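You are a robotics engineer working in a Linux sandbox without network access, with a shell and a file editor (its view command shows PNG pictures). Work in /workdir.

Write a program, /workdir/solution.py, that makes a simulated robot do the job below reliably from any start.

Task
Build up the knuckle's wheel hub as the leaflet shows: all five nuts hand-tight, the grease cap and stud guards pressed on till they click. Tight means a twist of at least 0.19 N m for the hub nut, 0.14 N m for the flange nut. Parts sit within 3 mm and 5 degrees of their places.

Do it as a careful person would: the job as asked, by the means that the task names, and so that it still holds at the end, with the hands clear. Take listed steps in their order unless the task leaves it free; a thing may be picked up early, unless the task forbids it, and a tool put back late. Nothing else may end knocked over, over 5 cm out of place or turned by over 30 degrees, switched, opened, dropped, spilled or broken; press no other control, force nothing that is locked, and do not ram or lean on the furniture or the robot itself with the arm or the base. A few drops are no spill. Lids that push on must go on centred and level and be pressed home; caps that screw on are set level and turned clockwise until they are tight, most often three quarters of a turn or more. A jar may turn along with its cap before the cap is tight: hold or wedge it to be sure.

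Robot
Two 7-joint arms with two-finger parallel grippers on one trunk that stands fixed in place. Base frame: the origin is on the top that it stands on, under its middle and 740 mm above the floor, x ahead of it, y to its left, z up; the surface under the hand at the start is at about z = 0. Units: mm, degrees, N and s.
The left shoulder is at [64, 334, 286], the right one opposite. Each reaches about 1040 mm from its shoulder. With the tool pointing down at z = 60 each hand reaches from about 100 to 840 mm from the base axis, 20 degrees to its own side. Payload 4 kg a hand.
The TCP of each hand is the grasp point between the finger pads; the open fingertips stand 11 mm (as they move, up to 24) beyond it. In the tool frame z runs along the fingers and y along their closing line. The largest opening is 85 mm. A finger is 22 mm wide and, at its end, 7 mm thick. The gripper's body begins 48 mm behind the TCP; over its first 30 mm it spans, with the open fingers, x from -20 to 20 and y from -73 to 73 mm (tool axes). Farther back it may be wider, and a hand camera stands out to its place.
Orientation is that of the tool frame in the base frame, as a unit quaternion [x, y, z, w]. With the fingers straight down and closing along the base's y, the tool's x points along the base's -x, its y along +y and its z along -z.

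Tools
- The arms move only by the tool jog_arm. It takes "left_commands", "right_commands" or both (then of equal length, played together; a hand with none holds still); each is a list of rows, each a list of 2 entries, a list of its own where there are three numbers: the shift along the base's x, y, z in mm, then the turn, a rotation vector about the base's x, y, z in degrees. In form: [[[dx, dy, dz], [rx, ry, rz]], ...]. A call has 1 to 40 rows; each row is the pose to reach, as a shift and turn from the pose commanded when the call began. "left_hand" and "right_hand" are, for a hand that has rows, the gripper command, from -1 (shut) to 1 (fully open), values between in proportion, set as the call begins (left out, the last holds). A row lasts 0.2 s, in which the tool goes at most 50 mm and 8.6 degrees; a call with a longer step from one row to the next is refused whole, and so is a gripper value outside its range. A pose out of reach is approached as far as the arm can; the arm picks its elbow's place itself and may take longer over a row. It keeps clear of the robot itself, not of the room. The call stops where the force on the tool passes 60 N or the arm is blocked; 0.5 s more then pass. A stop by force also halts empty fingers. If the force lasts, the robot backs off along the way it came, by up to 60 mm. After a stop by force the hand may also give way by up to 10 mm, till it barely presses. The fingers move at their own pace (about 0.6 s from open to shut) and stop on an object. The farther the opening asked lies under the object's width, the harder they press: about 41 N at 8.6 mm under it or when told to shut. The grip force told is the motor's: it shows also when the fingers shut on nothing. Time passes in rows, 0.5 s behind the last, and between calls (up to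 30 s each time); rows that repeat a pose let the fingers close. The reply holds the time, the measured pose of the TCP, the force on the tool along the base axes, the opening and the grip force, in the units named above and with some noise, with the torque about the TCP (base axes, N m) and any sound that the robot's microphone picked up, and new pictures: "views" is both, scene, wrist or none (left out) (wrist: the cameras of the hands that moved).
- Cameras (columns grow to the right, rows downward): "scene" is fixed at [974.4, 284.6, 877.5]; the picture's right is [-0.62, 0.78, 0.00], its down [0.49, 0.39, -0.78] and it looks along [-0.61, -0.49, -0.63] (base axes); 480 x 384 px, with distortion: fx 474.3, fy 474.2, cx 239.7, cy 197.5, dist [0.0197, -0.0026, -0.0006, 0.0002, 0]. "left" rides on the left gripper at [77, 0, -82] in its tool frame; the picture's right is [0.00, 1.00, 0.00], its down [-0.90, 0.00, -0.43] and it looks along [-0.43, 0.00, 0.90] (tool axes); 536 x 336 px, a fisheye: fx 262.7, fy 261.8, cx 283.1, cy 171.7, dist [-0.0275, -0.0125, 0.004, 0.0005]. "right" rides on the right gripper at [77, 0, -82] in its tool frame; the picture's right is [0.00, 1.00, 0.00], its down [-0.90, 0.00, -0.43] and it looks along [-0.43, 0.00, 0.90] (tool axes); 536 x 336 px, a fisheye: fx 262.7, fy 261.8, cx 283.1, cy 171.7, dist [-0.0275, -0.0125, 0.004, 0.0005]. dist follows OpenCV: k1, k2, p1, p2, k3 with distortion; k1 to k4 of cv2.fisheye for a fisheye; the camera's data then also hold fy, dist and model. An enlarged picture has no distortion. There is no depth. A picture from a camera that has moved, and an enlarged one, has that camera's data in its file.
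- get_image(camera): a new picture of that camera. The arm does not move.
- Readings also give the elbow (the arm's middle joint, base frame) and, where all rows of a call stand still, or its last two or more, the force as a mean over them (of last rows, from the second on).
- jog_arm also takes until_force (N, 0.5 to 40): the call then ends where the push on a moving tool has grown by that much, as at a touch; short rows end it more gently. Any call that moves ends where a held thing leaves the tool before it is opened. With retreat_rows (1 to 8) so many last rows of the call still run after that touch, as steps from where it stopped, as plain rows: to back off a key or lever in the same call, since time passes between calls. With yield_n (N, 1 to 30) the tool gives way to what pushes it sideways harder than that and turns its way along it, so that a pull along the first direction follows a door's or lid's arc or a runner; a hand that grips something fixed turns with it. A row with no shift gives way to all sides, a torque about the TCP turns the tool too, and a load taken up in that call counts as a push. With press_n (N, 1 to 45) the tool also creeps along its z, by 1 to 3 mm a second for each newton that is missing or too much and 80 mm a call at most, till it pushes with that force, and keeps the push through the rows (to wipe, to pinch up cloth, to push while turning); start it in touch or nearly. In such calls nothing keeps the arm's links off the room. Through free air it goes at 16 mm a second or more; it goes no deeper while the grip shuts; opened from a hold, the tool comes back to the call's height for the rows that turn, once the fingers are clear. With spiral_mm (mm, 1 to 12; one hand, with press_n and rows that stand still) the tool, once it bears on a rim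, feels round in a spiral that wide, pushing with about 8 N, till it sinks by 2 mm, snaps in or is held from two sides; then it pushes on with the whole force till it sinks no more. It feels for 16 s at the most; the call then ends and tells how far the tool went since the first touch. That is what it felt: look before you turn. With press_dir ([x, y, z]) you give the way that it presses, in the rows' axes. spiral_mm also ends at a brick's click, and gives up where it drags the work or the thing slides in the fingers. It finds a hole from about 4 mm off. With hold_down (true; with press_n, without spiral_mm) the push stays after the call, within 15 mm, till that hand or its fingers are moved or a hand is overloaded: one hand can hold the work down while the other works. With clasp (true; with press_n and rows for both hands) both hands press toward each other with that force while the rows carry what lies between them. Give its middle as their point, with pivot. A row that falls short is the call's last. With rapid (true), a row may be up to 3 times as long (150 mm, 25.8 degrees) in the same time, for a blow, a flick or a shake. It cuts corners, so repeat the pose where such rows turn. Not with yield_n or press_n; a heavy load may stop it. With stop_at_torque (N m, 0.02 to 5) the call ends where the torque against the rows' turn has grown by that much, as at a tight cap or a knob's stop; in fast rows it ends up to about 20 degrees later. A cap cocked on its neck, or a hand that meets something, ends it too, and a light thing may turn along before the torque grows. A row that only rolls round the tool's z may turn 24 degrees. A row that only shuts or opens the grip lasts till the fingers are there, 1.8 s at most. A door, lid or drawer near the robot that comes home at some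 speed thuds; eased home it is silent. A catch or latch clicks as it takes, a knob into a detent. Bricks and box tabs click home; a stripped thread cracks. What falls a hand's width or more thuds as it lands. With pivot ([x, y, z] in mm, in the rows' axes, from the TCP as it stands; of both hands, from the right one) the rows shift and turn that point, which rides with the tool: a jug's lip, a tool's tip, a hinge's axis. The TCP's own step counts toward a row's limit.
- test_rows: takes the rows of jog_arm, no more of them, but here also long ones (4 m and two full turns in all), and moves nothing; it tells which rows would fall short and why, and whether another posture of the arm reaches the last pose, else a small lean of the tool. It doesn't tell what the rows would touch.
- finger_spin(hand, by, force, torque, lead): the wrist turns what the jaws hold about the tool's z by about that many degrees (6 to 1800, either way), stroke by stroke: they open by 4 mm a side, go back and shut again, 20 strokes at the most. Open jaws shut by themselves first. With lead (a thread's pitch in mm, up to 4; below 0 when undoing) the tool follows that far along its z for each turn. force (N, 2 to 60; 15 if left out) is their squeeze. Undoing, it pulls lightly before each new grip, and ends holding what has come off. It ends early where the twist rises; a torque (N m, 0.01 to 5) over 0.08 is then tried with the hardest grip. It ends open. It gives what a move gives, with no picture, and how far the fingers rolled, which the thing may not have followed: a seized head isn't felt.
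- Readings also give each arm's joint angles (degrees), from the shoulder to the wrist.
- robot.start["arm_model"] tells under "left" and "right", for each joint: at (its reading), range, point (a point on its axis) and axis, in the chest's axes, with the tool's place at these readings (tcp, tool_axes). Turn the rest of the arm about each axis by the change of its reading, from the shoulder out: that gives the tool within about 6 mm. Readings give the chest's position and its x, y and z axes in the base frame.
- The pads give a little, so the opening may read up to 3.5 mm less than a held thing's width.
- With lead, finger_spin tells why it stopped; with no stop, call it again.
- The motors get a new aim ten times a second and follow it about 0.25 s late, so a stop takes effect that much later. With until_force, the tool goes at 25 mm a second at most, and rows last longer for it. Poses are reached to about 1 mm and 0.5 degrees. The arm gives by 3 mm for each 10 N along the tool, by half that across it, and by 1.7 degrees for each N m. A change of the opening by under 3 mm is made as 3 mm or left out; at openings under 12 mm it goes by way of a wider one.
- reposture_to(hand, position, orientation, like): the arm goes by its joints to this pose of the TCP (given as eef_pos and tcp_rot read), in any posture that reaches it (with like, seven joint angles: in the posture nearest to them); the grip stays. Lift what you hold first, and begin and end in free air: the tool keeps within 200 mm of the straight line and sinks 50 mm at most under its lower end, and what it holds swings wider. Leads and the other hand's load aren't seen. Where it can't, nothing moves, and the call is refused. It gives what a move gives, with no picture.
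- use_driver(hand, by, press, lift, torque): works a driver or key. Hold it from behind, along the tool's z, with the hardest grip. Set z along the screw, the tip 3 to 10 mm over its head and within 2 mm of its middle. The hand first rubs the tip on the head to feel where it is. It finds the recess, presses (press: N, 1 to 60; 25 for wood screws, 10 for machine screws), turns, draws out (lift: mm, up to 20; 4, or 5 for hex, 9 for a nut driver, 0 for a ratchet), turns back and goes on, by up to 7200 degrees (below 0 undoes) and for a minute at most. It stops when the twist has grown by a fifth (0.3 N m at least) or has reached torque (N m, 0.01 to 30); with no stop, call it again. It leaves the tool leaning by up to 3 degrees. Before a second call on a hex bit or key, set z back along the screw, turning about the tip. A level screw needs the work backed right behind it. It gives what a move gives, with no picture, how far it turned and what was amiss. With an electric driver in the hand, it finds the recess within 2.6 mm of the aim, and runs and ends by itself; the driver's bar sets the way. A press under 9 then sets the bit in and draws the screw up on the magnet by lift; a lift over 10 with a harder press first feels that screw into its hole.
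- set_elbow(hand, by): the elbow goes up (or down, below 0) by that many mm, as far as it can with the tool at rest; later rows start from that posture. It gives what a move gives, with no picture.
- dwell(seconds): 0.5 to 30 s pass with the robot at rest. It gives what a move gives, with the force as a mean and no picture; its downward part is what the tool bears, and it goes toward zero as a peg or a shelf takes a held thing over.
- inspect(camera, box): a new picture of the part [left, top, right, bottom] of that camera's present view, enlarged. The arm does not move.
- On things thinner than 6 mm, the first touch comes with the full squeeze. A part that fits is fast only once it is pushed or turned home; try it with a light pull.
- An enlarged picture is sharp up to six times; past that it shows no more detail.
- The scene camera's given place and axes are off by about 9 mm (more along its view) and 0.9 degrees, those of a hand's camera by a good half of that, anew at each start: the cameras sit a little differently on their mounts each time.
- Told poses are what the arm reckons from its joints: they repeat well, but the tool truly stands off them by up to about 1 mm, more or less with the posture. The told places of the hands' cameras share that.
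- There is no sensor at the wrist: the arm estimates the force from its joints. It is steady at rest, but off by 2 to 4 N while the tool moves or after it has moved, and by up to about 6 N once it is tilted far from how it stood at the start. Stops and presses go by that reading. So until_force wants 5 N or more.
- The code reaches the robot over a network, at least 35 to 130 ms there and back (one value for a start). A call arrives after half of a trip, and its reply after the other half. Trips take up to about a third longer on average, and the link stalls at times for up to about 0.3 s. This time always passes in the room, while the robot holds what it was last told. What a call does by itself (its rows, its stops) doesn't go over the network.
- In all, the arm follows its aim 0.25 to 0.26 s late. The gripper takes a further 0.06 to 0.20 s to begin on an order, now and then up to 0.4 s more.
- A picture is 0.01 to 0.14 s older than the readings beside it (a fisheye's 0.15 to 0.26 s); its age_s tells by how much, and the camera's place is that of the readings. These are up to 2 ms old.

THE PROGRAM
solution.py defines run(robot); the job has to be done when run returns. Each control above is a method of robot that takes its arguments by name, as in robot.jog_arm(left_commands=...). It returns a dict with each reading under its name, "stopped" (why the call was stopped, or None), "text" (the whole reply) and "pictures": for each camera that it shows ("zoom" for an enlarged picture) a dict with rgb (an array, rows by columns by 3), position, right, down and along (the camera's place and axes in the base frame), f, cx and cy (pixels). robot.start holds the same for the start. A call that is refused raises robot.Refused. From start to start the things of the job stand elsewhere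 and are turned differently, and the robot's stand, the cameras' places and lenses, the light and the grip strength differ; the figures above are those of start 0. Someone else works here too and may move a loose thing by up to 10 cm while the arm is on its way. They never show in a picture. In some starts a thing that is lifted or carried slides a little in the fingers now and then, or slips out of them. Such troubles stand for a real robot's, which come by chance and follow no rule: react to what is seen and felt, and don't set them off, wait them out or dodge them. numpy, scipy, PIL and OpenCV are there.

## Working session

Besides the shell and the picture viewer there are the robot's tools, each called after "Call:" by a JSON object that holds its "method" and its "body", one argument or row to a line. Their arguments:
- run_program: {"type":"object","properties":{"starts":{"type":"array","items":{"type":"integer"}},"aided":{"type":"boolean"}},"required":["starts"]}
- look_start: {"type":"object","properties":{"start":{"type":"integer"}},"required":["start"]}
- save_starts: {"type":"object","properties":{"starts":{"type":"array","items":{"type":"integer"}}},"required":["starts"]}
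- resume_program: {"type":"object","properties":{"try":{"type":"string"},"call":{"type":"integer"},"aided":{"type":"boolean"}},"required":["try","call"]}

Start 0 reads:
clock: 0.0
left_eef_pos: [454.6, -69.0, 388.9]
left_tcp_rot: [-0.001, 1.0, 0.0, 0.0]
left_force: [0.0, 0.0, 0.0]
left_torque: [0.0, 0.0, 0.0]
left_opening: 85.1
left_gripper_force: 0.1
left_joint angles: [47.7, 37.6, 7.4, 37.8, -4.7, 104.8, 136.9]
left_elbow: [236.9, 143.1, 618.9]
right_eef_pos: [256.2, -381.9, 494.1]
right_tcp_rot: [0.0, 1.0, 0.0, 0.0]
right_force: [0.0, 0.0, 0.0]
right_torque: [0.0, 0.0, 0.0]
right_opening: 85.1
right_gripper_force: 0.0
right_joint angles: [-69.1, -16.0, -32.2, 81.9, -9.0, 111.5, -145.4]
right_elbow: [12.1, -221.1, 689.1]
chest position: [0.2, 0.1, 285.7]
chest axes: [[1.0, -0.0002, 0.0], [0.0002, 1.0, 0.0], [0.0, 0.0, 1.0]]
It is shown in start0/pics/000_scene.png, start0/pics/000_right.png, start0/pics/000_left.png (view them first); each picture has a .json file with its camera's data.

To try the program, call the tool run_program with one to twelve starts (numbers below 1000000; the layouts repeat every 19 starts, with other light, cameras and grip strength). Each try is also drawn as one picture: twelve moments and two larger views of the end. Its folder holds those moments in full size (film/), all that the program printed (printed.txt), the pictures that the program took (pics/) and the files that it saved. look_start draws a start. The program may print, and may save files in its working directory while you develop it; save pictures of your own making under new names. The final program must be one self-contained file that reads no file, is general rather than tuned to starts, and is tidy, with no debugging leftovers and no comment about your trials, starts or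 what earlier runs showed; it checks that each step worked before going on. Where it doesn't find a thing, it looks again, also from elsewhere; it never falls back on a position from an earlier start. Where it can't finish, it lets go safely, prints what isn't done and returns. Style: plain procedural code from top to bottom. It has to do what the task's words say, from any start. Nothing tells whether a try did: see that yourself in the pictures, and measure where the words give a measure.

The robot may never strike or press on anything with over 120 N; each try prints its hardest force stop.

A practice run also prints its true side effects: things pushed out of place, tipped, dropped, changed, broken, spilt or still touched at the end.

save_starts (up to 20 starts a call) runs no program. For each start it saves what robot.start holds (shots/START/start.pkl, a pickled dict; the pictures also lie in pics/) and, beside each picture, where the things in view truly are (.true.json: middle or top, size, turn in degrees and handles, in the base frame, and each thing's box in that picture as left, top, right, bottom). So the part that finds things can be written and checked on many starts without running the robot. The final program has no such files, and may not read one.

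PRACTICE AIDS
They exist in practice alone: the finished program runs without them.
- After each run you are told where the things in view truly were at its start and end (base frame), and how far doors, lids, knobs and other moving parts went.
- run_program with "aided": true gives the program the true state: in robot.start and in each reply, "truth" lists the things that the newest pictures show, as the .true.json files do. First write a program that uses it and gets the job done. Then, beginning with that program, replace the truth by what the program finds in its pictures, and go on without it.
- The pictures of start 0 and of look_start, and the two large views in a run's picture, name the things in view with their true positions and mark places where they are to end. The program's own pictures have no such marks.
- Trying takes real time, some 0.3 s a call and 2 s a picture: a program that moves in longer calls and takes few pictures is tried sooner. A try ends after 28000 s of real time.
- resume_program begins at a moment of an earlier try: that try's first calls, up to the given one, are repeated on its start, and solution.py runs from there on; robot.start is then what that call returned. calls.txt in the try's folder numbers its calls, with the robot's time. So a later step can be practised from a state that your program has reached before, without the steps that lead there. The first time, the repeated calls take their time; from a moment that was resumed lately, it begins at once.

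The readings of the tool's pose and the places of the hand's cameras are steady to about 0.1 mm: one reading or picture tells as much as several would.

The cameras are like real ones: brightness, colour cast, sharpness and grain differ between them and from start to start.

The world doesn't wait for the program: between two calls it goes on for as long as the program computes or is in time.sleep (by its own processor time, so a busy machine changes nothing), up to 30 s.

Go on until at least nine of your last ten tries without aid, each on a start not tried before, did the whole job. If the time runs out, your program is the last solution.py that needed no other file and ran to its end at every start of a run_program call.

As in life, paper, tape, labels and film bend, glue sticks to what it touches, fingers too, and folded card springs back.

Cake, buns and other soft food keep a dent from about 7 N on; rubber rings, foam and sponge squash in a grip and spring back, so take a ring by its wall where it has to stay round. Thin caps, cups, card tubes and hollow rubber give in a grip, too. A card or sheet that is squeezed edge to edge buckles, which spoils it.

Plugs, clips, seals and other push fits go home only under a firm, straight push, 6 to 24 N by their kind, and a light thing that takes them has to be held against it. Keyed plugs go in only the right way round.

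```bash
cd /workdir; ls -laR . | head -50; cat start0/pics/*.json; nproc; free -g; python3 -c "import cv2, scipy, numpy; print(cv2.__version__, scipy.__version__, numpy.__version__)"; pip list 2>/dev/null
```

```text
.:
total 16
drwxr-xr-x  4 agent agent 4096 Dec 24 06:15 .
drwxr-xr-x 22 root  root  4096 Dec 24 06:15 ..
drwxr-xr-x  2 agent agent 4096 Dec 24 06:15 pics
drwxr-xr-x  3 agent agent 4096 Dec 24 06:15 start0

./pics:
total 8
drwxr-xr-x 2 agent agent 4096 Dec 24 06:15 .
drwxr-xr-x 4 agent agent 4096 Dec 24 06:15 ..

./start0:
total 12
drwxr-xr-x 3 agent agent 4096 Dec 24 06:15 .
drwxr-xr-x 4 agent agent 4096 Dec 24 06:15 ..
drwxr-xr-x 2 agent agent 4096 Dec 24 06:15 pics

./start0/pics:
total 888
drwxr-xr-x 2 agent agent   4096 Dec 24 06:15 .
drwxr-xr-x 3 agent agent   4096 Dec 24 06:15 ..
-rw-r--r-- 1 agent agent    267 Jan  1  1970 000_left.json
-rw-r--r-- 1 agent agent 283330 Jan  1  1970 000_left.png
-rw-r--r-- 1 agent agent    267 Jan  1  1970 000_right.json
-rw-r--r-- 1 agent agent 278982 Jan  1  1970 000_right.png
-rw-r--r-- 1 agent agent    273 Jan  1  1970 000_scene.json
-rw-r--r-- 1 agent agent 317148 Jan  1  1970 000_scene.png
{"position": [376.6, -69.1, 468.8], "right": [-0.001, 1.0, 0.0012], "down": [0.9032, 0.0003, 0.4292], "along": [0.4292, 0.0015, -0.9032], "f": 262.7, "cx": 283.1, "cy": 171.7, "fy": 261.8, "dist": [-0.0275, -0.0125, 0.004, 0.0005], "model": "fisheye", "age_s": 0.241}{"position": [180.4, -381.3, 575.9], "right": [0.0005, 1.0, 0.001], "down": [0.9033, -0.0009, 0.4291], "along": [0.429, 0.0007, -0.9033], "f": 262.7, "cx": 283.1, "cy": 171.7, "fy": 261.8, "dist": [-0.0275, -0.0125, 0.004, 0.0005], "model": "fisheye", "age_s": 0.238}{"position": [974.4, 284.6, 877.5], "right": [-0.625, 0.7806, 0.0], "down": [0.4898, 0.3922, -0.7786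], "along": [-0.6078, -0.4867, -0.6275], "f": 474.3, "cx": 239.7, "cy": 197.5, "fy": 474.2, "dist": [0.0197, -0.0026, -0.0006, 0.0002, 0], "model": "radial", "age_s": 0.034}2
               total        used        free      shared  buff/cache   available
Mem:               3           0           3           0           0           3
Swap:              0           0           0
4.12.0 1.16.1 2.3.5
```

View /workdir/start0/pics/000_scene.png

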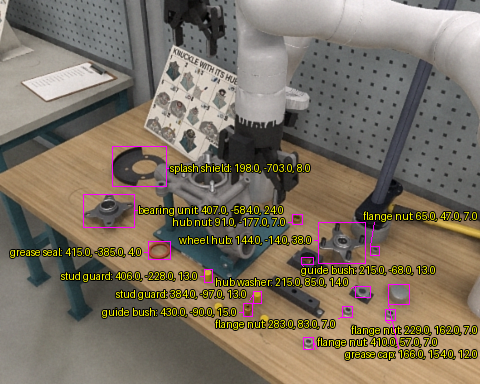

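View /workdir/start0/pics/000_left.png

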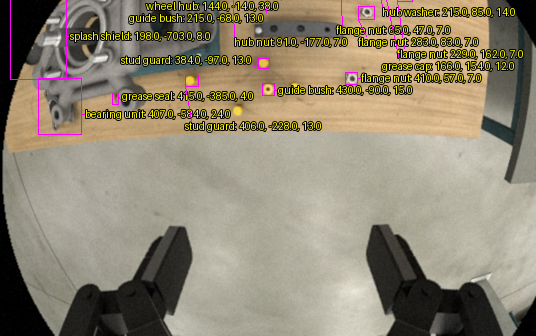

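View /workdir/start0/pics/000_right.png

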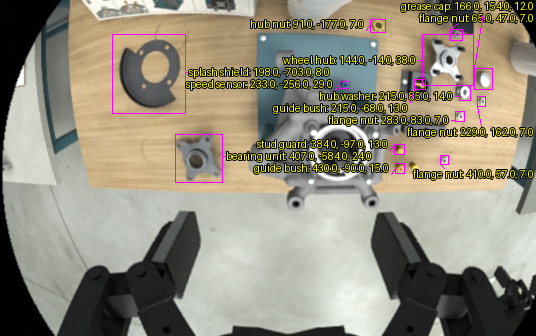

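Call:
{"method": "save_starts", "body": {
  "starts": [0,1,2,3,4,5,6,7,8,9,10,11,12,13,14,15,16,17,18]
}}

```text
shots/0: start.pkl, pics/000_scene.true.json, pics/000_right.true.json, pics/000_left.true.json
shots/1: start.pkl, pics/000_scene.true.json, pics/000_right.true.json, pics/000_left.true.json
shots/2: start.pkl, pics/000_scene.true.json, pics/000_right.true.json, pics/000_left.true.json
shots/3: start.pkl, pics/000_scene.true.json, pics/000_right.true.json, pics/000_left.true.json
shots/4: start.pkl, pics/000_scene.true.json, pics/000_right.true.json, pics/000_left.true.json
shots/5: start.pkl, pics/000_scene.true.json, pics/000_right.true.json, pics/000_left.true.json
shots/6: start.pkl, pics/000_scene.true.json, pics/000_right.true.json, pics/000_left.true.json
shots/7: start.pkl, pics/000_scene.true.json, pics/000_right.true.json, pics/000_left.true.json
shots/8: start.pkl, pics/000_scene.true.json, pics/000_right.true.json, pics/000_left.true.json
shots/9: start.pkl, pics/000_scene.true.json, pics/000_right.true.json, pics/000_left.true.json
shots/10: start.pkl, pics/000_scene.true.json, pics/000_right.true.json, pics/000_left.true.json
shots/11: start.pkl, pics/000_scene.true.json, pics/000_right.true.json, pics/000_left.true.json
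shots/12: start.pkl, pics/000_scene.true.json, pics/000_right.true.json, pics/000_left.true.json
shots/13: start.pkl, pics/000_scene.true.json, pics/000_right.true.json, pics/000_left.true.json
shots/14: start.pkl, pics/000_scene.true.json, pics/000_right.true.json, pics/000_left.true.json
shots/15: start.pkl, pics/000_scene.true.json, pics/000_right.true.json, pics/000_left.true.json
shots/16: start.pkl, pics/000_scene.true.json, pics/000_right.true.json, pics/000_left.true.json
shots/17: start.pkl, pics/000_scene.true.json, pics/000_right.true.json, pics/000_left.true.json
shots/18: start.pkl, pics/000_scene.true.json, pics/000_right.true.json, pics/000_left.true.json
```

Call:
{"method": "look_start", "body": {
  "start": 1
}}

```text
clock: 0.0
left_eef_pos: [459.4, -16.3, 389.0]
left_tcp_rot: [-0.001, 1.0, 0.001, 0.001]
left_force: [0.0, 0.0, 0.0]
left_torque: [0.0, 0.0, 0.0]
left_opening: 85.1
left_gripper_force: 0.3
left_joint angles: [35.1, 32.0, -13.0, 48.6, 7.1, 100.0, 134.9]
left_elbow: [245.0, 207.0, 643.2]
right_eef_pos: [261.3, -270.8, 469.7]
right_tcp_rot: [0.002, 1.0, 0.001, -0.001]
right_force: [0.0, 0.0, 0.0]
right_torque: [0.0, 0.0, 0.0]
right_opening: 85.1
right_gripper_force: 0.0
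right_joint angles: [72.5, -18.7, 33.6, 88.3, 10.6, 107.1, 142.6]
right_elbow: [26.9, -456.8, 685.1]
chest position: [-0.1, 0.1, 285.7]
chest axes: [[1.0, 0.0, 0.0], [0.0, 1.0, 0.0], [0.0, 0.0, 1.0]]
pictures: runs/002_start1/pics/000_scene.png, runs/002_start1/pics/000_right.png, runs/002_start1/pics/000_left.png
```

```bash
cd /workdir; ls shots/0 shots/0/pics; for c in scene right left; do echo == $c; cat shots/0/pics/000_$c.true.json; echo; done; python3 -c "
import pickle
d=pickle.load(open('shots/0/start.pkl','rb'))
for k,v in d.items():
    if k=='pictures':
        for c,p in v.items(): print(c,{kk:(vv if kk!='rgb' else vv.shape) for kk,vv in p.items()})
    else: print(k,repr(v))
"
```

```text
shots/0:
pics
start.pkl

shots/0/pics:
000_left.json
000_left.png
000_left.true.json
000_right.json
000_right.png
000_right.true.json
000_scene.json
000_scene.png
000_scene.true.json
== scene
{"time_s": 0.0, "things": [{"name": "splash shield", "centre": [198.0, -703.0, 8.0], "size": [168.0, 168.0, 16.0], "yaw": -178.0, "tilt": 0, "foot_top_z": [0.0, 16.0], "box": [112, 146, 166, 186]}, {"name": "bearing unit", "centre": [407.0, -584.0, 24.0], "size": [110.0, 96.0, 48.0], "yaw": 10.0, "tilt": 0, "foot_top_z": [0.0, 48.0], "box": [83, 194, 134, 227]}, {"name": "grease seal", "centre": [415.0, -385.0, 4.0], "size": [57.0, 57.0, 8.0], "yaw": -122.0, "tilt": 0, "foot_top_z": [0.0, 8.0], "box": [148, 241, 170, 259]}, {"name": "wheel hub", "centre": [144.0, -14.0, 38.0], "size": [91.0, 91.0, 76.0], "yaw": 0.0, "tilt": 0, "foot_top_z": [0.0, 76.0], "box": [318, 222, 365, 263]}, {"name": "hub washer", "centre": [215.0, 85.0, 14.0], "size": [32.0, 32.0, 3.0], "yaw": 90.0, "tilt": 0, "foot_top_z": [12.0, 15.0], "box": [355, 286, 370, 297]}, {"name": "guide bush", "centre": [215.0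, -68.0, 13.0], "size": [20.0, 20.0, 30.0], "yaw": 42.0, "tilt": 79, "foot_top_z": [-2.0, 27.0], "box": [301, 257, 313, 264]}, {"name": "guide bush", "centre": [430.0, -90.0, 15.0], "size": [20.0, 20.0, 30.0], "yaw": 27.0, "tilt": 0, "foot_top_z": [0.0, 30.0], "box": [243, 303, 252, 316]}, {"name": "speed sensor", "centre": [233.0, -256.0, 29.0], "size": [16.0, 16.0, 38.0], "yaw": 48.0, "tilt": 0, "foot_top_z": [10.0, 48.0]}, {"name": "flange nut", "centre": [410.0, 57.0, 7.0], "size": [21.0, 21.0, 13.0], "yaw": -166.0, "tilt": 0, "foot_top_z": [0.0, 13.0], "box": [303, 337, 313, 349]}, {"name": "flange nut", "centre": [65.0, 47.0, 7.0], "size": [21.0, 21.0, 13.0], "yaw": -114.0, "tilt": 0, "foot_top_z": [0.0, 13.0], "box": [370, 246, 379, 255]}, {"name": "flange nut", "centre": [283.0, 83.0, 7.0], "size": [21.0, 21.0, 13.0], "yaw": 135.0, "tilt": 0, "foot_top_z": [0.0, 13.0], "box": [342, 306, 352, 317]}, {"name": "flange nut", "centre": [229.0, 162.0, 7.0], "size": [21.0, 21.0, 13.0], "yaw": -125.0, "tilt": 0, "foot_top_z": [0.0, 13.0], "box": [385, 309, 395, 320]}, {"name": "hub nut", "centre": [91.0, -177.0, 7.0], "size": [24.0, 28.0, 13.0], "yaw": 164.0, "tilt": 0, "foot_top_z": [0.0, 13.0], "box": [292, 214, 302, 224]}, {"name": "grease cap", "centre": [166.0, 154.0, 12.0], "size": [43.0, 43.0, 24.0], "yaw": 96.0, "tilt": 0, "foot_top_z": [0.0, 24.0], "box": [388, 284, 409, 304]}, {"name": "stud guard", "centre": [406.0, -228.0, 13.0], "size": [17.0, 17.0, 26.0], "yaw": 37.0, "tilt": 0, "foot_top_z": [0.0, 26.0], "box": [204, 269, 212, 282]}, {"name": "stud guard", "centre": [384.0, -97.0, 13.0], "size": [17.0, 17.0, 26.0], "yaw": -113.0, "tilt": 0, "foot_top_z": [0.0, 26.0], "box": [253, 291, 261, 303]}]}
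== right
{"time_s": 0.0, "things": [{"name": "splash shield", "centre": [198.0, -703.0, 8.0], "size": [168.0, 168.0, 16.0], "yaw": -178.0, "tilt": 0, "foot_top_z": [0.0, 16.0], "box": [112, 34, 185, 113]}, {"name": "bearing unit", "centre": [407.0, -584.0, 24.0], "size": [110.0, 96.0, 48.0], "yaw": 10.0, "tilt": 0, "foot_top_z": [0.0, 48.0], "box": [175, 134, 222, 182]}, {"name": "grease seal", "centre": [415.0, -385.0, 4.0], "size": [57.0, 57.0, 8.0], "yaw": -122.0, "tilt": 0, "foot_top_z": [0.0, 8.0]}, {"name": "wheel hub", "centre": [144.0, -14.0, 38.0], "size": [91.0, 91.0, 76.0], "yaw": 0.0, "tilt": 0, "foot_top_z": [0.0, 76.0], "box": [422, 34, 473, 85]}, {"name": "hub washer", "centre": [215.0, 85.0, 14.0], "size": [32.0, 32.0, 3.0], "yaw": 90.0, "tilt": 0, "foot_top_z": [12.0, 15.0], "box": [459, 85, 470, 100]}, {"name": "guide bush", "centre": [215.0, -68.0, 13.0], "size": [20.0, 20.0, 30.0], "yaw": 42.0, "tilt": 79, "foot_top_z": [-2.0, 27.0], "box": [414, 79, 425, 89]}, {"name": "guide bush", "centre": [430.0, -90.0, 15.0], "size": [20.0, 20.0, 30.0], "yaw": 27.0, "tilt": 0, "foot_top_z": [0.0, 30.0], "box": [395, 163, 404, 173]}, {"name": "speed sensor", "centre": [233.0, -256.0, 29.0], "size": [16.0, 16.0, 38.0], "yaw": 48.0, "tilt": 0, "foot_top_z": [10.0, 48.0], "box": [339, 81, 349, 88]}, {"name": "flange nut", "centre": [410.0, 57.0, 7.0], "size": [21.0, 21.0, 13.0], "yaw": -166.0, "tilt": 0, "foot_top_z": [0.0, 13.0], "box": [440, 155, 448, 164]}, {"name": "flange nut", "centre": [65.0, 47.0, 7.0], "size": [21.0, 21.0, 13.0], "yaw": -114.0, "tilt": 0, "foot_top_z": [0.0, 13.0], "box": [450, 29, 462, 40]}, {"name": "flange nut", "centre": [283.0, 83.0, 7.0], "size": [21.0, 21.0, 13.0], "yaw": 135.0, "tilt": 0, "foot_top_z": [0.0, 13.0], "box": [455, 111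, 464, 121]}, {"name": "flange nut", "centre": [229.0, 162.0, 7.0], "size": [21.0, 21.0, 13.0], "yaw": -125.0, "tilt": 0, "foot_top_z": [0.0, 13.0], "box": [477, 96, 485, 106]}, {"name": "hub nut", "centre": [91.0, -177.0, 7.0], "size": [24.0, 28.0, 13.0], "yaw": 164.0, "tilt": 0, "foot_top_z": [0.0, 13.0], "box": [370, 19, 385, 32]}, {"name": "grease cap", "centre": [166.0, 154.0, 12.0], "size": [43.0, 43.0, 24.0], "yaw": 96.0, "tilt": 0, "foot_top_z": [0.0, 24.0], "box": [474, 68, 492, 89]}, {"name": "stud guard", "centre": [406.0, -228.0, 13.0], "size": [17.0, 17.0, 26.0], "yaw": 37.0, "tilt": 0, "foot_top_z": [0.0, 26.0]}, {"name": "stud guard", "centre": [384.0, -97.0, 13.0], "size": [17.0, 17.0, 26.0], "yaw": -113.0, "tilt": 0, "foot_top_z": [0.0, 26.0], "box": [394, 144, 404, 154]}]}
== left
{"time_s": 0.0, "things": [{"name": "splash shield", "centre": [198.0, -703.0, 8.0], "size": [168.0, 168.0, 16.0], "yaw": -178.0, "tilt": 0, "foot_top_z": [0.0, 16.0], "box": [10, -11, 66, 79]}, {"name": "bearing unit", "centre": [407.0, -584.0, 24.0], "size": [110.0, 96.0, 48.0], "yaw": 10.0, "tilt": 0, "foot_top_z": [0.0, 48.0], "box": [38, 78, 81, 134]}, {"name": "grease seal", "centre": [415.0, -385.0, 4.0], "size": [57.0, 57.0, 8.0], "yaw": -122.0, "tilt": 0, "foot_top_z": [0.0, 8.0], "box": [112, 93, 118, 104]}, {"name": "wheel hub", "centre": [144.0, -14.0, 38.0], "size": [91.0, 91.0, 76.0], "yaw": 0.0, "tilt": 0, "foot_top_z": [0.0, 76.0], "box": [285, -91, 351, -42]}, {"name": "hub washer", "centre": [215.0, 85.0, 14.0], "size": [32.0, 32.0, 3.0], "yaw": 90.0, "tilt": 0, "foot_top_z": [12.0, 15.0], "box": [357, -30, 378, -12]}, {"name": "guide bush", "centre": [215.0, -68.0, 13.0], "size": [20.0, 20.0, 30.0], "yaw": 42.0, "tilt": 79, "foot_top_z": [-2.0, 27.0], "box":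 [270, -33, 289, -22]}, {"name": "guide bush", "centre": [430.0, -90.0, 15.0], "size": [20.0, 20.0, 30.0], "yaw": 27.0, "tilt": 0, "foot_top_z": [0.0, 30.0], "box": [262, 83, 274, 95]}, {"name": "speed sensor", "centre": [233.0, -256.0, 29.0], "size": [16.0, 16.0, 38.0], "yaw": 48.0, "tilt": 0, "foot_top_z": [10.0, 48.0]}, {"name": "flange nut", "centre": [410.0, 57.0, 7.0], "size": [21.0, 21.0, 13.0], "yaw": -166.0, "tilt": 0, "foot_top_z": [0.0, 13.0], "box": [345, 72, 357, 84]}, {"name": "flange nut", "centre": [65.0, 47.0, 7.0], "size": [21.0, 21.0, 13.0], "yaw": -114.0, "tilt": 0, "foot_top_z": [0.0, 13.0], "box": [336, -89, 349, -77]}, {"name": "flange nut", "centre": [283.0, 83.0, 7.0], "size": [21.0, 21.0, 13.0], "yaw": 135.0, "tilt": 0, "foot_top_z": [0.0, 13.0], "box": [358, 6, 374, 19]}, {"name": "flange nut", "centre": [229.0, 162.0, 7.0], "size": [21.0, 21.0, 13.0], "yaw": -125.0, "tilt": 0, "foot_top_z": [0.0, 13.0], "box": [397, -13, 412, 1]}, {"name": "hub nut", "centre": [91.0, -177.0, 7.0], "size": [24.0, 28.0, 13.0], "yaw": 164.0, "tilt": 0, "foot_top_z": [0.0, 13.0], "box": [210, -81, 230, -66]}, {"name": "grease cap", "centre": [166.0, 154.0, 12.0], "size": [43.0, 43.0, 24.0], "yaw": 96.0, "tilt": 0, "foot_top_z": [0.0, 24.0], "box": [382, -50, 417, -20]}, {"name": "stud guard", "centre": [406.0, -228.0, 13.0], "size": [17.0, 17.0, 26.0], "yaw": 37.0, "tilt": 0, "foot_top_z": [0.0, 26.0], "box": [185, 75, 198, 86]}, {"name": "stud guard", "centre": [384.0, -97.0, 13.0], "size": [17.0, 17.0, 26.0], "yaw": -113.0, "tilt": 0, "foot_top_z": [0.0, 26.0], "box": [258, 58, 269, 68]}]}
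stopped None
text 'clock: 0.0\nleft_eef_pos: [454.6, -69.0, 388.9]\nleft_tcp_rot: [-0.001, 1.0, 0.0, 0.0]\nleft_force: [0.0, 0.0, 0.0]\nleft_torque: [0.0, 0.0, 0.0]\nleft_opening: 85.1\nleft_gripper_force: 0.1\nleft_joint angles: [47.7, 37.6, 7.4, 37.8, -4.7, 104.8, 136.9]\nleft_elbow: [236.9, 143.1, 618.9]\nright_eef_pos: [256.2, -381.9, 494.1]\nright_tcp_rot: [0.0, 1.0, 0.0, 0.0]\nright_force: [0.0, 0.0, 0.0]\nright_torque: [0.0, 0.0, 0.0]\nright_opening: 85.1\nright_gripper_force: 0.0\nright_joint angles: [-69.1, -16.0, -32.2, 81.9, -9.0, 111.5, -145.4]\nright_elbow: [12.1, -221.1, 689.1]\nchest position: [0.2, 0.1, 285.7]\nchest axes: [[1.0, -0.0002, 0.0], [0.0002, 1.0, 0.0], [0.0, 0.0, 1.0]]'
clock 0.0
left_eef_pos [454.6, -69.0, 388.9]
left_tcp_rot [-0.001, 1.0, 0.0, 0.0]
left_force [0.0, 0.0, 0.0]
left_torque [0.0, 0.0, 0.0]
left_opening 85.1
left_gripper_force 0.1
left_joint angles [47.7, 37.6, 7.4, 37.8, -4.7, 104.8, 136.9]
left_elbow [236.9, 143.1, 618.9]
right_eef_pos [256.2, -381.9, 494.1]
right_tcp_rot [0.0, 1.0, 0.0, 0.0]
right_force [0.0, 0.0, 0.0]
right_torque [0.0, 0.0, 0.0]
right_opening 85.1
right_gripper_force 0.0
right_joint angles [-69.1, -16.0, -32.2, 81.9, -9.0, 111.5, -145.4]
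right_elbow [12.1, -221.1, 689.1]
chest position [0.2, 0.1, 285.7]
chest axes [[1.0, -0.0002, 0.0], [0.0002, 1.0, 0.0], [0.0, 0.0, 1.0]]
scene {'position': array([974.4, 284.6, 877.5]), 'right': array([-0.625 ,  0.7806,  0.    ]), 'down': array([ 0.4898,  0.3922, -0.7786]), 'along': array([-0.6078, -0.4867, -0.6275]), 'f': 474.3, 'cx': 239.7, 'cy': 197.5, 'fy': 474.2, 'dist': array([ 0.0197, -0.0026, -0.0006,  0.0002,  0.    ]), 'model': 'radial', 'age_s': 0.034, 'rgb': (384, 480, 3)}
right {'position': array([ 180.4, -381.3,  575.9]), 'right': array([5.e-04, 1.e+00, 1.e-03]), 'down': array([ 9.033e-01, -9.000e-04,  4.291e-01]), 'along': array([ 4.290e-01,  7.000e-04, -9.033e-01]), 'f': 262.7, 'cx': 283.1, 'cy': 171.7, 'fy': 261.8, 'dist': array([-0.0275, -0.0125,  0.004 ,  0.0005]), 'model': 'fisheye', 'age_s': 0.238, 'rgb': (336, 536, 3)}
left {'position': array([376.6, -69.1, 468.8]), 'right': array([-0.001 ,  1.    ,  0.0012]), 'down': array([9.032e-01, 3.000e-04, 4.292e-01]), 'along': array([ 0.4292,  0.0015, -0.9032]), 'f': 262.7, 'cx': 283.1, 'cy': 171.7, 'fy': 261.8, 'dist': array([-0.0275, -0.0125,  0.004 ,  0.0005]), 'model': 'fisheye', 'age_s': 0.241, 'rgb': (336, 536, 3)}
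arm_model {'left': {'at': [47.73, 37.59, 7.44, 37.81, -4.69, 104.82, 136.9], 'range': [[-175.0, 175.0], [-126.0, 126.0], [-175.0, 175.0], [2.0, 145.0], [-175.0, 175.0], [-117.0, 117.0], [-175.0, 175.0]], 'point': [[60.0, 330.0, -128.3], [64.0, 333.6, 0.0], [155.0, 242.9, 166.7], [237.1, 143.2, 332.9], [380.2, 1.0, 385.6], [455.0, -69.0, 412.6], [454.7, -69.1, 245.2]], 'axis': [[0.0, 0.0, -1.0], [0.74, 0.6726, 0.0], [0.4103, -0.4515, 0.7924], [0.6648, 0.7428, 0.079], [0.7069, -0.6597, 0.2551], [0.6823, 0.7311, 0.0], [-0.0005, 0.0005, -1.0]], 'slides': [False, False, False, False, False, False, False], 'tcp': [454.7, -69.0, 103.1], 'tool_axes': [[-1.0, -0.0013, 0.0005], [-0.0013, 1.0, 0.0005], [-0.0005, 0.0005, -1.0]]}, 'right': {'at': [-69.07, -15.96, -32.16, 81.9, -9.04, 111.5, -145.45], 'range': [[-175.0, 175.0], [-126.0, 126.0], [-175.0, 175.0], [2.0, 145.0], [-175.0, 175.0], [-117.0, 117.0], [-175.0, 175.0]], 'point': [[60.0, -330.0, -128.3], [55.0, -331.9, 0.0], [28.4, -280.2, 202.3], [11.6, -221.1, 403.6], [175.2, -326.3, 479.0], [256.4, -382.1, 517.7], [256.4, -381.9, 350.3]], 'axis': [[0.0, 0.0, 1.0], [0.934, 0.3572, 0.0], [0.0982, -0.2569, -0.9614], [0.6079, 0.7804, -0.1464], [-0.7663, 0.5282, -0.3659], [0.5676, 0.8233, -0.0002], [0.0007, -0.0002, 1.0]], 'slides': [False, False, False, False, False, False, False], 'tcp': [256.3, -381.9, 208.2], 'tool_axes': [[-1.0, 0.0006, 0.0007], [0.0006, 1.0, 0.0002], [-0.0007, 0.0002, -1.0]]}}
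```

View /workdir/runs/002_start1/pics/000_scene.png

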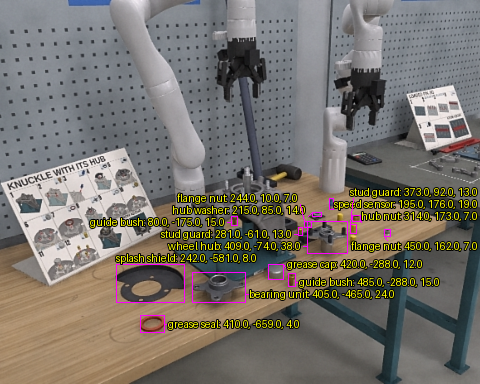

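```bash
cd /workdir; cat > solution.py <<'EOF'
import numpy as np
from PIL import Image
def run(robot):
    print(dir(robot))
    for i,box in enumerate([[0,140,170,290],[0,160,80,230],[60,145,140,215],[10,210,90,280],[80,190,160,260],[180,200,300,300],[290,185,400,260],[110,250,250,340]]):
        r=robot.inspect(camera="scene",box=box)
        p=r["pictures"]["zoom"]
        print({k:(v if k!='rgb' else v.shape) for k,v in p.items()})
    print(r["text"])
EOF
python3 - <<'EOF'
import pickle, numpy as np
from PIL import Image
ims=[]
for s in range(19):
    d=pickle.load(open(f'shots/{s}/start.pkl','rb'))
    ims.append(d['pictures']['scene']['rgb'])
    print(s,d['pictures']['scene']['position'],d['left_eef_pos'],d['right_eef_pos'],d['pictures']['scene']['f'],d['pictures']['right']['f'],d['pictures']['right']['rgb'].shape, d['pictures']['scene']['rgb'].shape)
ims.append(np.zeros_like(ims[0]))
import os
os.makedirs('v',exist_ok=True)
Image.fromarray(np.vstack([np.hstack(ims[i*4:i*4+4]) for i in range(3)])).save('v/scenes_a.png')
Image.fromarray(np.vstack([np.hstack(ims[i*4:i*4+4]) for i in range(3,5)])).save('v/scenes_b.png')
EOF
```

```text
0 [974.4 284.6 877.5] [454.6, -69.0, 388.9] [256.2, -381.9, 494.1] 474.3 262.7 (336, 536, 3) (384, 480, 3)
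1 [ 1289.1 -1047.7   691.4] [459.4, -16.3, 389.0] [261.3, -270.8, 469.7] 482.2 262.7 (336, 536, 3) (384, 480, 3)
2 [1101.5  239.3  680.9] [354.6, 125.4, 389.1] [309.1, -213.5, 479.5] 436.8 262.7 (336, 536, 3) (384, 480, 3)
3 [1108.9  912.9  605.3] [457.4, 48.6, 388.9] [312.6, -338.2, 410.1] 523.4 262.7 (336, 536, 3) (384, 480, 3)
4 [933.2 392.7 645.6] [370.1, 65.1, 434.9] [308.2, -215.9, 433.1] 458.2 262.7 (336, 536, 3) (384, 480, 3)
5 [ 951.4 -988.8  410.2] [458.0, -47.2, 389.5] [351.7, -543.3, 428.1] 393.0 262.7 (336, 536, 3) (384, 480, 3)
6 [ 974.4  530.5 1214.1] [370.5, -69.7, 389.9] [247.3, -283.1, 495.6] 523.4 262.7 (336, 536, 3) (384, 480, 3)
7 [  799.1 -1204.1   506.8] [457.5, -47.8, 412.9] [364.3, -461.7, 451.9] 394.0 262.7 (336, 536, 3) (384, 480, 3)
8 [ 699.7 -397.3 1289.7] [459.7, 20.0, 423.1] [304.3, -221.1, 440.6] 444.0 262.7 (336, 536, 3) (384, 480, 3)
9 [1069.   357.6  701.8] [456.7, -46.9, 417.9] [343.7, -420.8, 457.3] 474.7 262.7 (336, 536, 3) (384, 480, 3)
10 [1355.   496.2  819.5] [376.1, 12.8, 444.4] [303.1, -222.5, 500.0] 523.4 262.7 (336, 536, 3) (384, 480, 3)
11 [ 561.3 -543.8 1246.6] [456.1, -58.3, 389.1] [349.1, -416.8, 456.3] 421.4 262.7 (336, 536, 3) (384, 480, 3)
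12 [1048.2  394.9  629.7] [375.8, -15.2, 442.7] [240.6, -289.2, 483.6] 441.6 262.7 (336, 536, 3) (384, 480, 3)
13 [682.5 637.8 467.4] [457.9, -42.4, 388.8] [252.6, -279.0, 468.8] 387.9 262.7 (336, 536, 3) (384, 480, 3)
14 [ 1092.7 -1517.4   563.8] [458.6, -30.0, 389.5] [355.7, -291.9, 388.8] 495.0 262.7 (336, 536, 3) (384, 480, 3)
15 [1202.3  696.6  801.4] [377.0, -4.3, 467.3] [340.0, -526.6, 388.8] 523.4 262.7 (336, 536, 3) (384, 480, 3)
16 [1121.7  395.5  501.6] [375.3, -8.2, 461.8] [414.1, -470.2, 411.6] 421.0 262.7 (336, 536, 3) (384, 480, 3)
17 [1285.4  789.5  740.7] [375.2, 26.9, 451.7] [294.0, -235.7, 504.7] 523.4 262.7 (336, 536, 3) (384, 480, 3)
18 [1092.4  429.9  460. ] [455.7, -59.1, 413.6] [392.3, -466.5, 420.5] 460.8 262.7 (336, 536, 3) (384, 480, 3)
```

Call:
{"method": "run_program", "body": {
  "starts": [1]
}}

```text
start 1: the program ran to its end; ended at 1 s after 8 calls; force stops 0; side effects: none; picture: runs/003_start1/film.png
truly, at the start (base frame, mm): splash shield middle [242.0, -581.0, 8.0], turned -2.0 degrees; bearing unit middle [405.0, -465.0, 24.0], turned -82.0 degrees; grease seal middle [410.0, -659.0, 4.0], turned 4.0 degrees; wheel hub middle [409.0, -74.0, 38.0], turned 98.0 degrees; hub washer middle [215.0, 85.0, 14.0], turned 90.0 degrees; guide bush middle [485.0, -288.0, 15.0], turned -124.0 degrees; guide bush middle [80.0, -175.0, 15.0], turned 135.0 degrees; speed sensor middle [195.0, 176.0, 19.0], turned 60.0 degrees; flange nut middle [158.0, -145.0, 7.0], turned 40.0 degrees; flange nut middle [244.0, 10.0, 7.0], turned -170.0 degrees; flange nut middle [294.0, -160.0, 7.0], turned -123.0 degrees; flange nut middle [450.0, 162.0, 7.0], turned -13.0 degrees; hub nut middle [314.0, 173.0, 7.0],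 turned -91.0 degrees; grease cap middle [420.0, -288.0, 12.0], turned -62.0 degrees; stud guard middle [281.0, -61.0, 13.0], turned 10.0 degrees; stud guard middle [373.0, 92.0, 13.0], turned 174.0 degrees
truly, at the end (base frame, mm): splash shield middle [242.0, -581.0, 8.0], turned -2.0 degrees; bearing unit middle [405.0, -465.0, 24.0], turned -82.0 degrees; grease seal middle [410.0, -659.0, 4.0], turned 4.0 degrees; wheel hub middle [409.0, -74.0, 38.0], turned 98.0 degrees; hub washer middle [215.0, 85.0, 14.0], turned 90.0 degrees; guide bush middle [485.0, -288.0, 15.0], turned -124.0 degrees; guide bush middle [80.0, -175.0, 15.0], turned 135.0 degrees; speed sensor middle [195.0, 176.0, 19.0], turned 60.0 degrees; flange nut middle [158.0, -145.0, 7.0], turned 40.0 degrees; flange nut middle [244.0, 10.0, 7.0], turned -170.0 degrees; flange nut middle [294.0, -160.0, 7.0], turned -123.0 degrees; flange nut middle [450.0, 162.0, 7.0], turned -13.0 degrees; hub nut middle [314.0, 173.0, 7.0], turned -91.0 degrees; grease cap middle [420.0, -288.0, 12.0], turned -62.0 degrees; stud guard middle [281.0, -61.0, 13.0], turned 10.0 degrees; stud guard middle [373.0, 92.0, 13.0], turned 174.0 degrees
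', '__doc__', '__eq__', '__firstlineno__', '__format__', '__ge__', '__getattr__', '__getattribute__', '__getstate__', '__gt__', '__hash__', '__init__', '__init_subclass__', '__le__', '__lt__', '__module__', '__ne__', '__new__', '__reduce__', '__reduce_ex__', '__repr__', '__setattr__', '__sizeof__', '__static_attributes__', '__str__', '__subclasshook__', '__weakref__', '_answer', '_n', 'start']
{'position': array([ 1289.1, -1047.7,   691.4]), 'right': array([0.6116, 0.7911, 0.    ]), 'down': array([ 0.3018, -0.2333, -0.9244]), 'along': array([-0.7313,  0.5654, -0.3815]), 'f': 1235.0, 'cx': 634.3, 'cy': 147.1, 'age_s': 0.107, 'rgb': (384, 480, 3)}
{'position': array([ 1289.1, -1047.7,   691.4]), 'right': array([0.6116, 0.7911, 0.    ]), 'down': array([ 0.3018, -0.2333, -0.9244]), 'along': array([-0.7313,  0.5654, -0.3815]), 'f': 2651.0, 'cx': 1334.1, 'cy': 205.5, 'age_s': 0.104, 'rgb': (384, 480, 3)}
{'position': array([ 1289.1, -1047.7,   691.4]), 'right': array([0.6116, 0.7911, 0.    ]), 'down': array([ 0.3018, -0.2333, -0.9244]), 'along': array([-0.7313,  0.5654, -0.3815]), 'f': 2647.9, 'cx': 1005.4, 'cy': 287.8, 'age_s': 0.09, 'rgb': (384, 480, 3)}
{'position': array([ 1289.1, -1047.7,   691.4]), 'right': array([0.6116, 0.7911, 0.    ]), 'down': array([ 0.3018, -0.2333, -0.9244]), 'along': array([-0.7313,  0.5654, -0.3815]), 'f': 2651.0, 'cx': 1279.6, 'cy': -69.1, 'age_s': 0.097, 'rgb': (384, 480, 3)}
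{'position': array([ 1289.1, -1047.7,   691.4]), 'right': array([0.6116, 0.7911, 0.    ]), 'down': array([ 0.3018, -0.2333, -0.9244]), 'along': array([-0.7313,  0.5654, -0.3815]), 'f': 2644.8, 'cx': 895.6, 'cy': 41.1, 'age_s': 0.074, 'rgb': (384, 480, 3)}
{'position': array([ 1289.1, -1047.7,   691.4]), 'right': array([0.6116, 0.7911, 0.    ]), 'down': array([ 0.3018, -0.2333, -0.9244]), 'along': array([-0.7313,  0.5654, -0.3815]), 'f': 1852.0, 'cx': 238.8, 'cy': -9.6, 'age_s': 0.061, 'rgb': (384, 480, 3)}
{'position': array([ 1289.1, -1047.7,   691.4]), 'right': array([0.6116, 0.7911, 0.    ]), 'down': array([ 0.3018, -0.2333, -0.9244]), 'along': array([-0.7313,  0.5654, -0.3815]), 'f': 2111.0, 'cx': -220.3, 'cy': 82.4, 'age_s': 0.057, 'rgb': (384, 480, 3)}
{'position': array([ 1289.1, -1047.7,   691.4]), 'right': array([0.6116, 0.7911, 0.    ]), 'down': array([ 0.3018, -0.2333, -0.9244]), 'along': array([-0.7313,  0.5654, -0.3815]), 'f': 1655.0, 'cx': 444.5, 'cy': -142.3, 'age_s': 0.064, 'rgb': (384, 480, 3)}
3.43 times; it has an f, cx and cy of its own
```

```bash
cd /workdir; ls -R runs/003_start1; cat runs/003_start1/calls.txt; python3 - <<'EOF'
from PIL import Image
import glob,numpy as np
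fs=sorted(glob.glob('runs/003_start1/pics/*zoom*.png'))
ims=[np.array(Image.open(f).convert('RGB')) for f in fs]
Image.fromarray(np.vstack([np.hstack(ims[1:3]),np.hstack(ims[3:5])])).resize((1920,1536),Image.LANCZOS).save('v/a.png')
Image.fromarray(np.vstack([np.hstack([ims[0],ims[5]]),np.hstack(ims[6:8])])).resize((1920,1536),Image.LANCZOS).save('v/b.png')
EOF
```

```text
runs/003_start1:
calls.txt
film
film.png
pics
printed.txt
solution.py

runs/003_start1/film:
00_0s.png
01_0s.png
02_0s.png
03_0s.png
04_0s.png
05_0s.png
06_1s.png
07_1s.png
08_1s.png
09_1s.png
10_1s.png
11_1s.png

runs/003_start1/pics:
000_left.json
000_left.png
000_right.json
000_right.png
000_scene.json
000_scene.png
001_zoom.json
001_zoom.png
002_zoom.json
002_zoom.png
003_zoom.json
003_zoom.png
004_zoom.json
004_zoom.png
005_zoom.json
005_zoom.png
006_zoom.json
006_zoom.png
007_zoom.json
007_zoom.png
008_zoom.json
008_zoom.png
1 0.1 s inspect
2 0.2 s inspect
3 0.3 s inspect
4 0.5 s inspect
5 0.6 s inspect
6 0.7 s inspect
7 0.8 s inspect
8 1.0 s inspect
```

View /workdir/v/a.png

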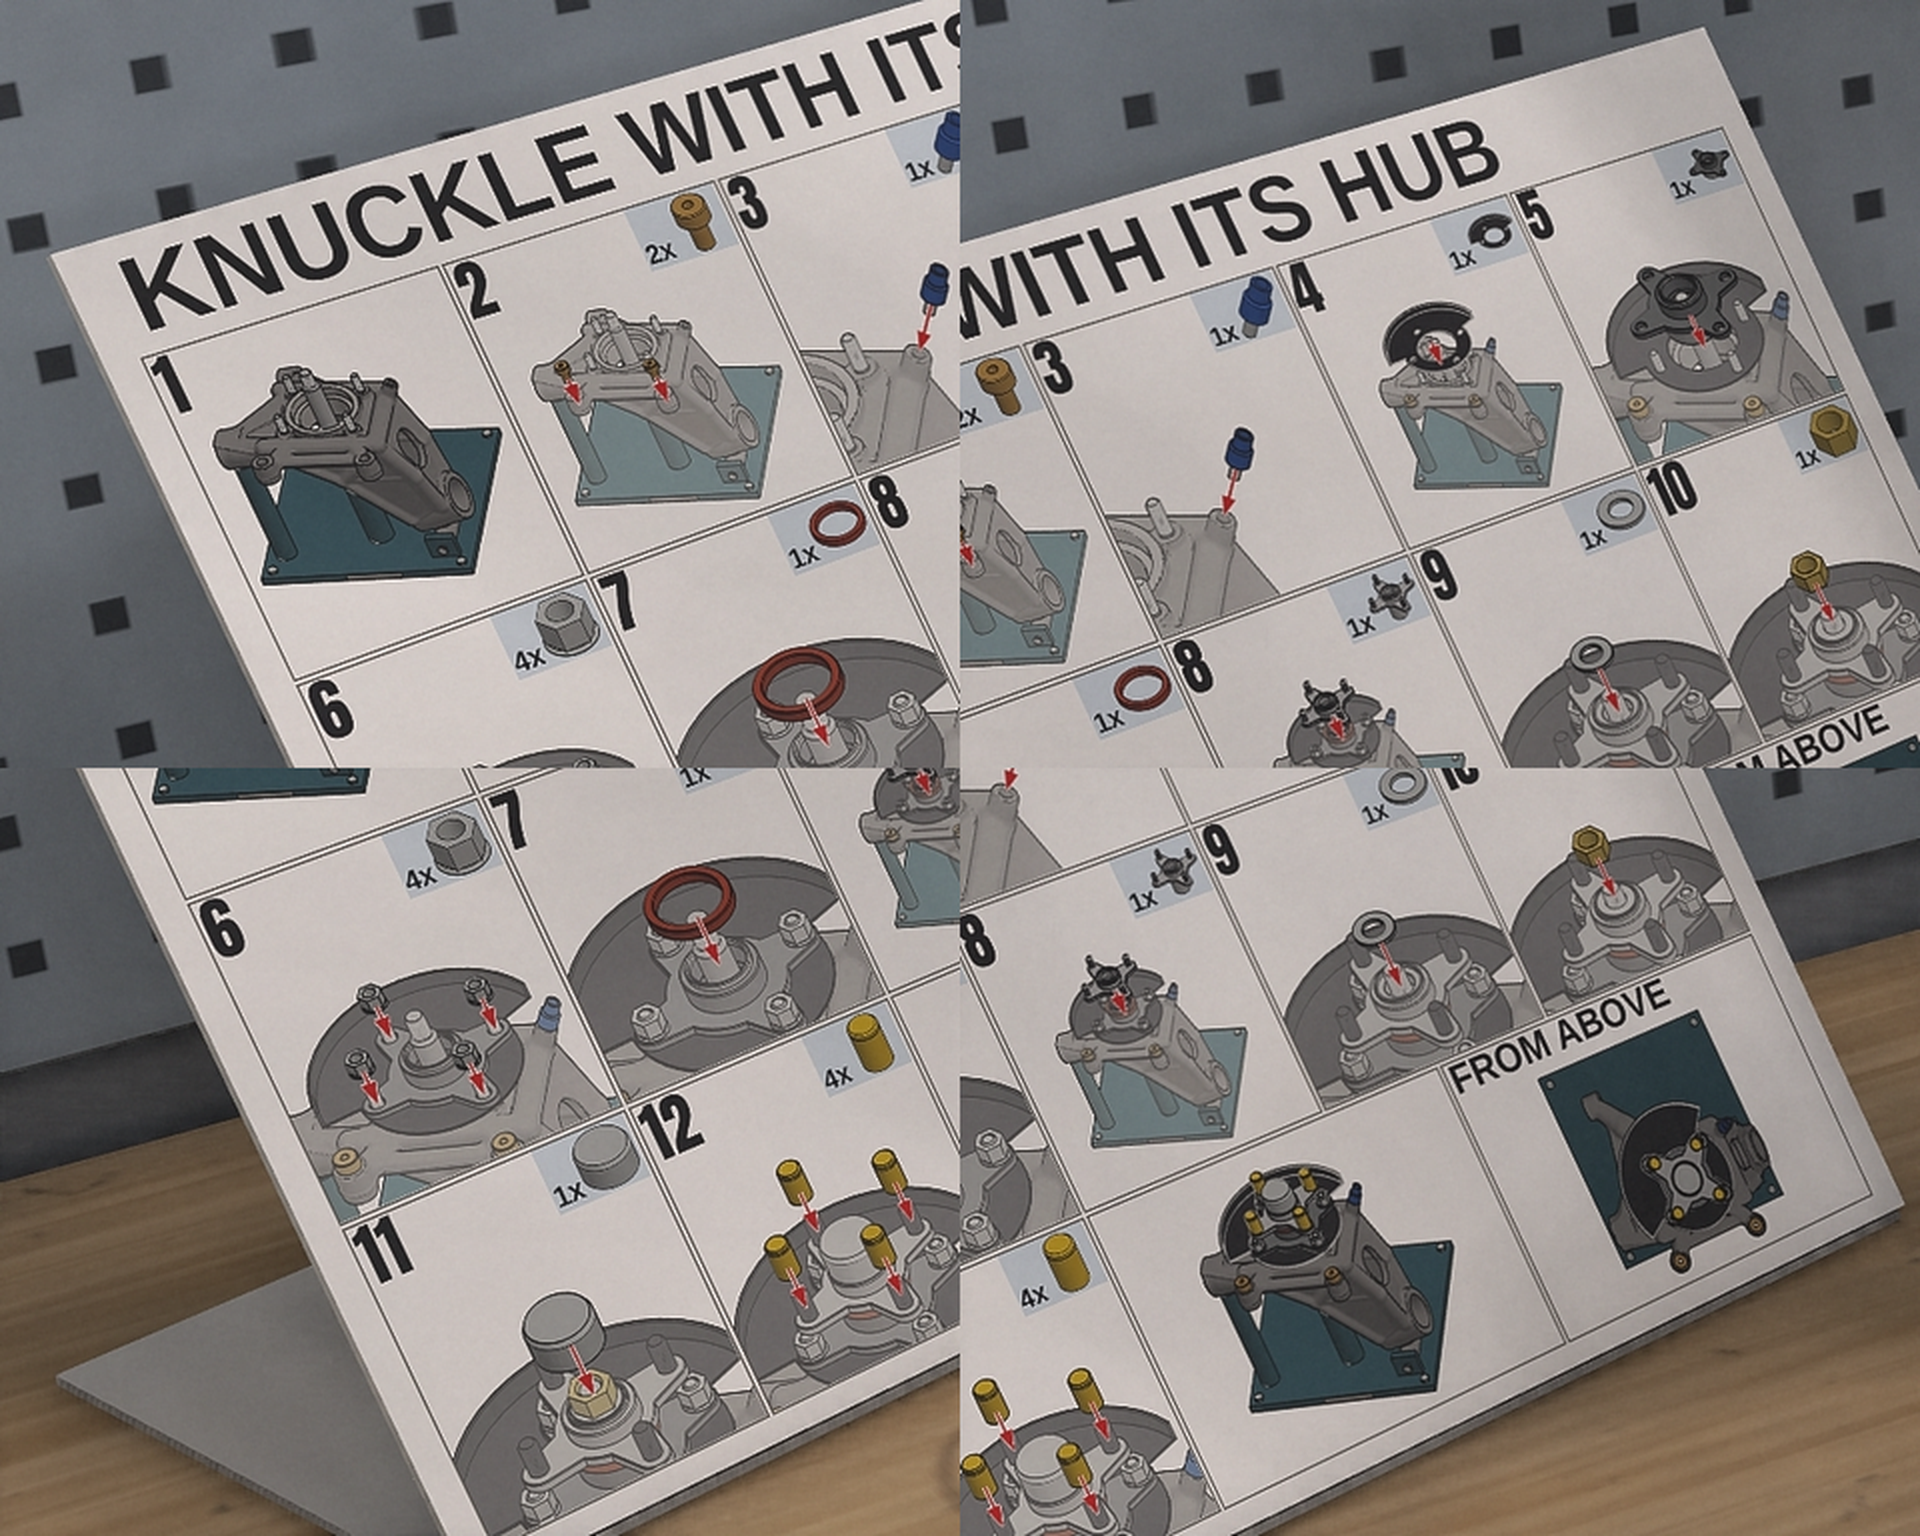

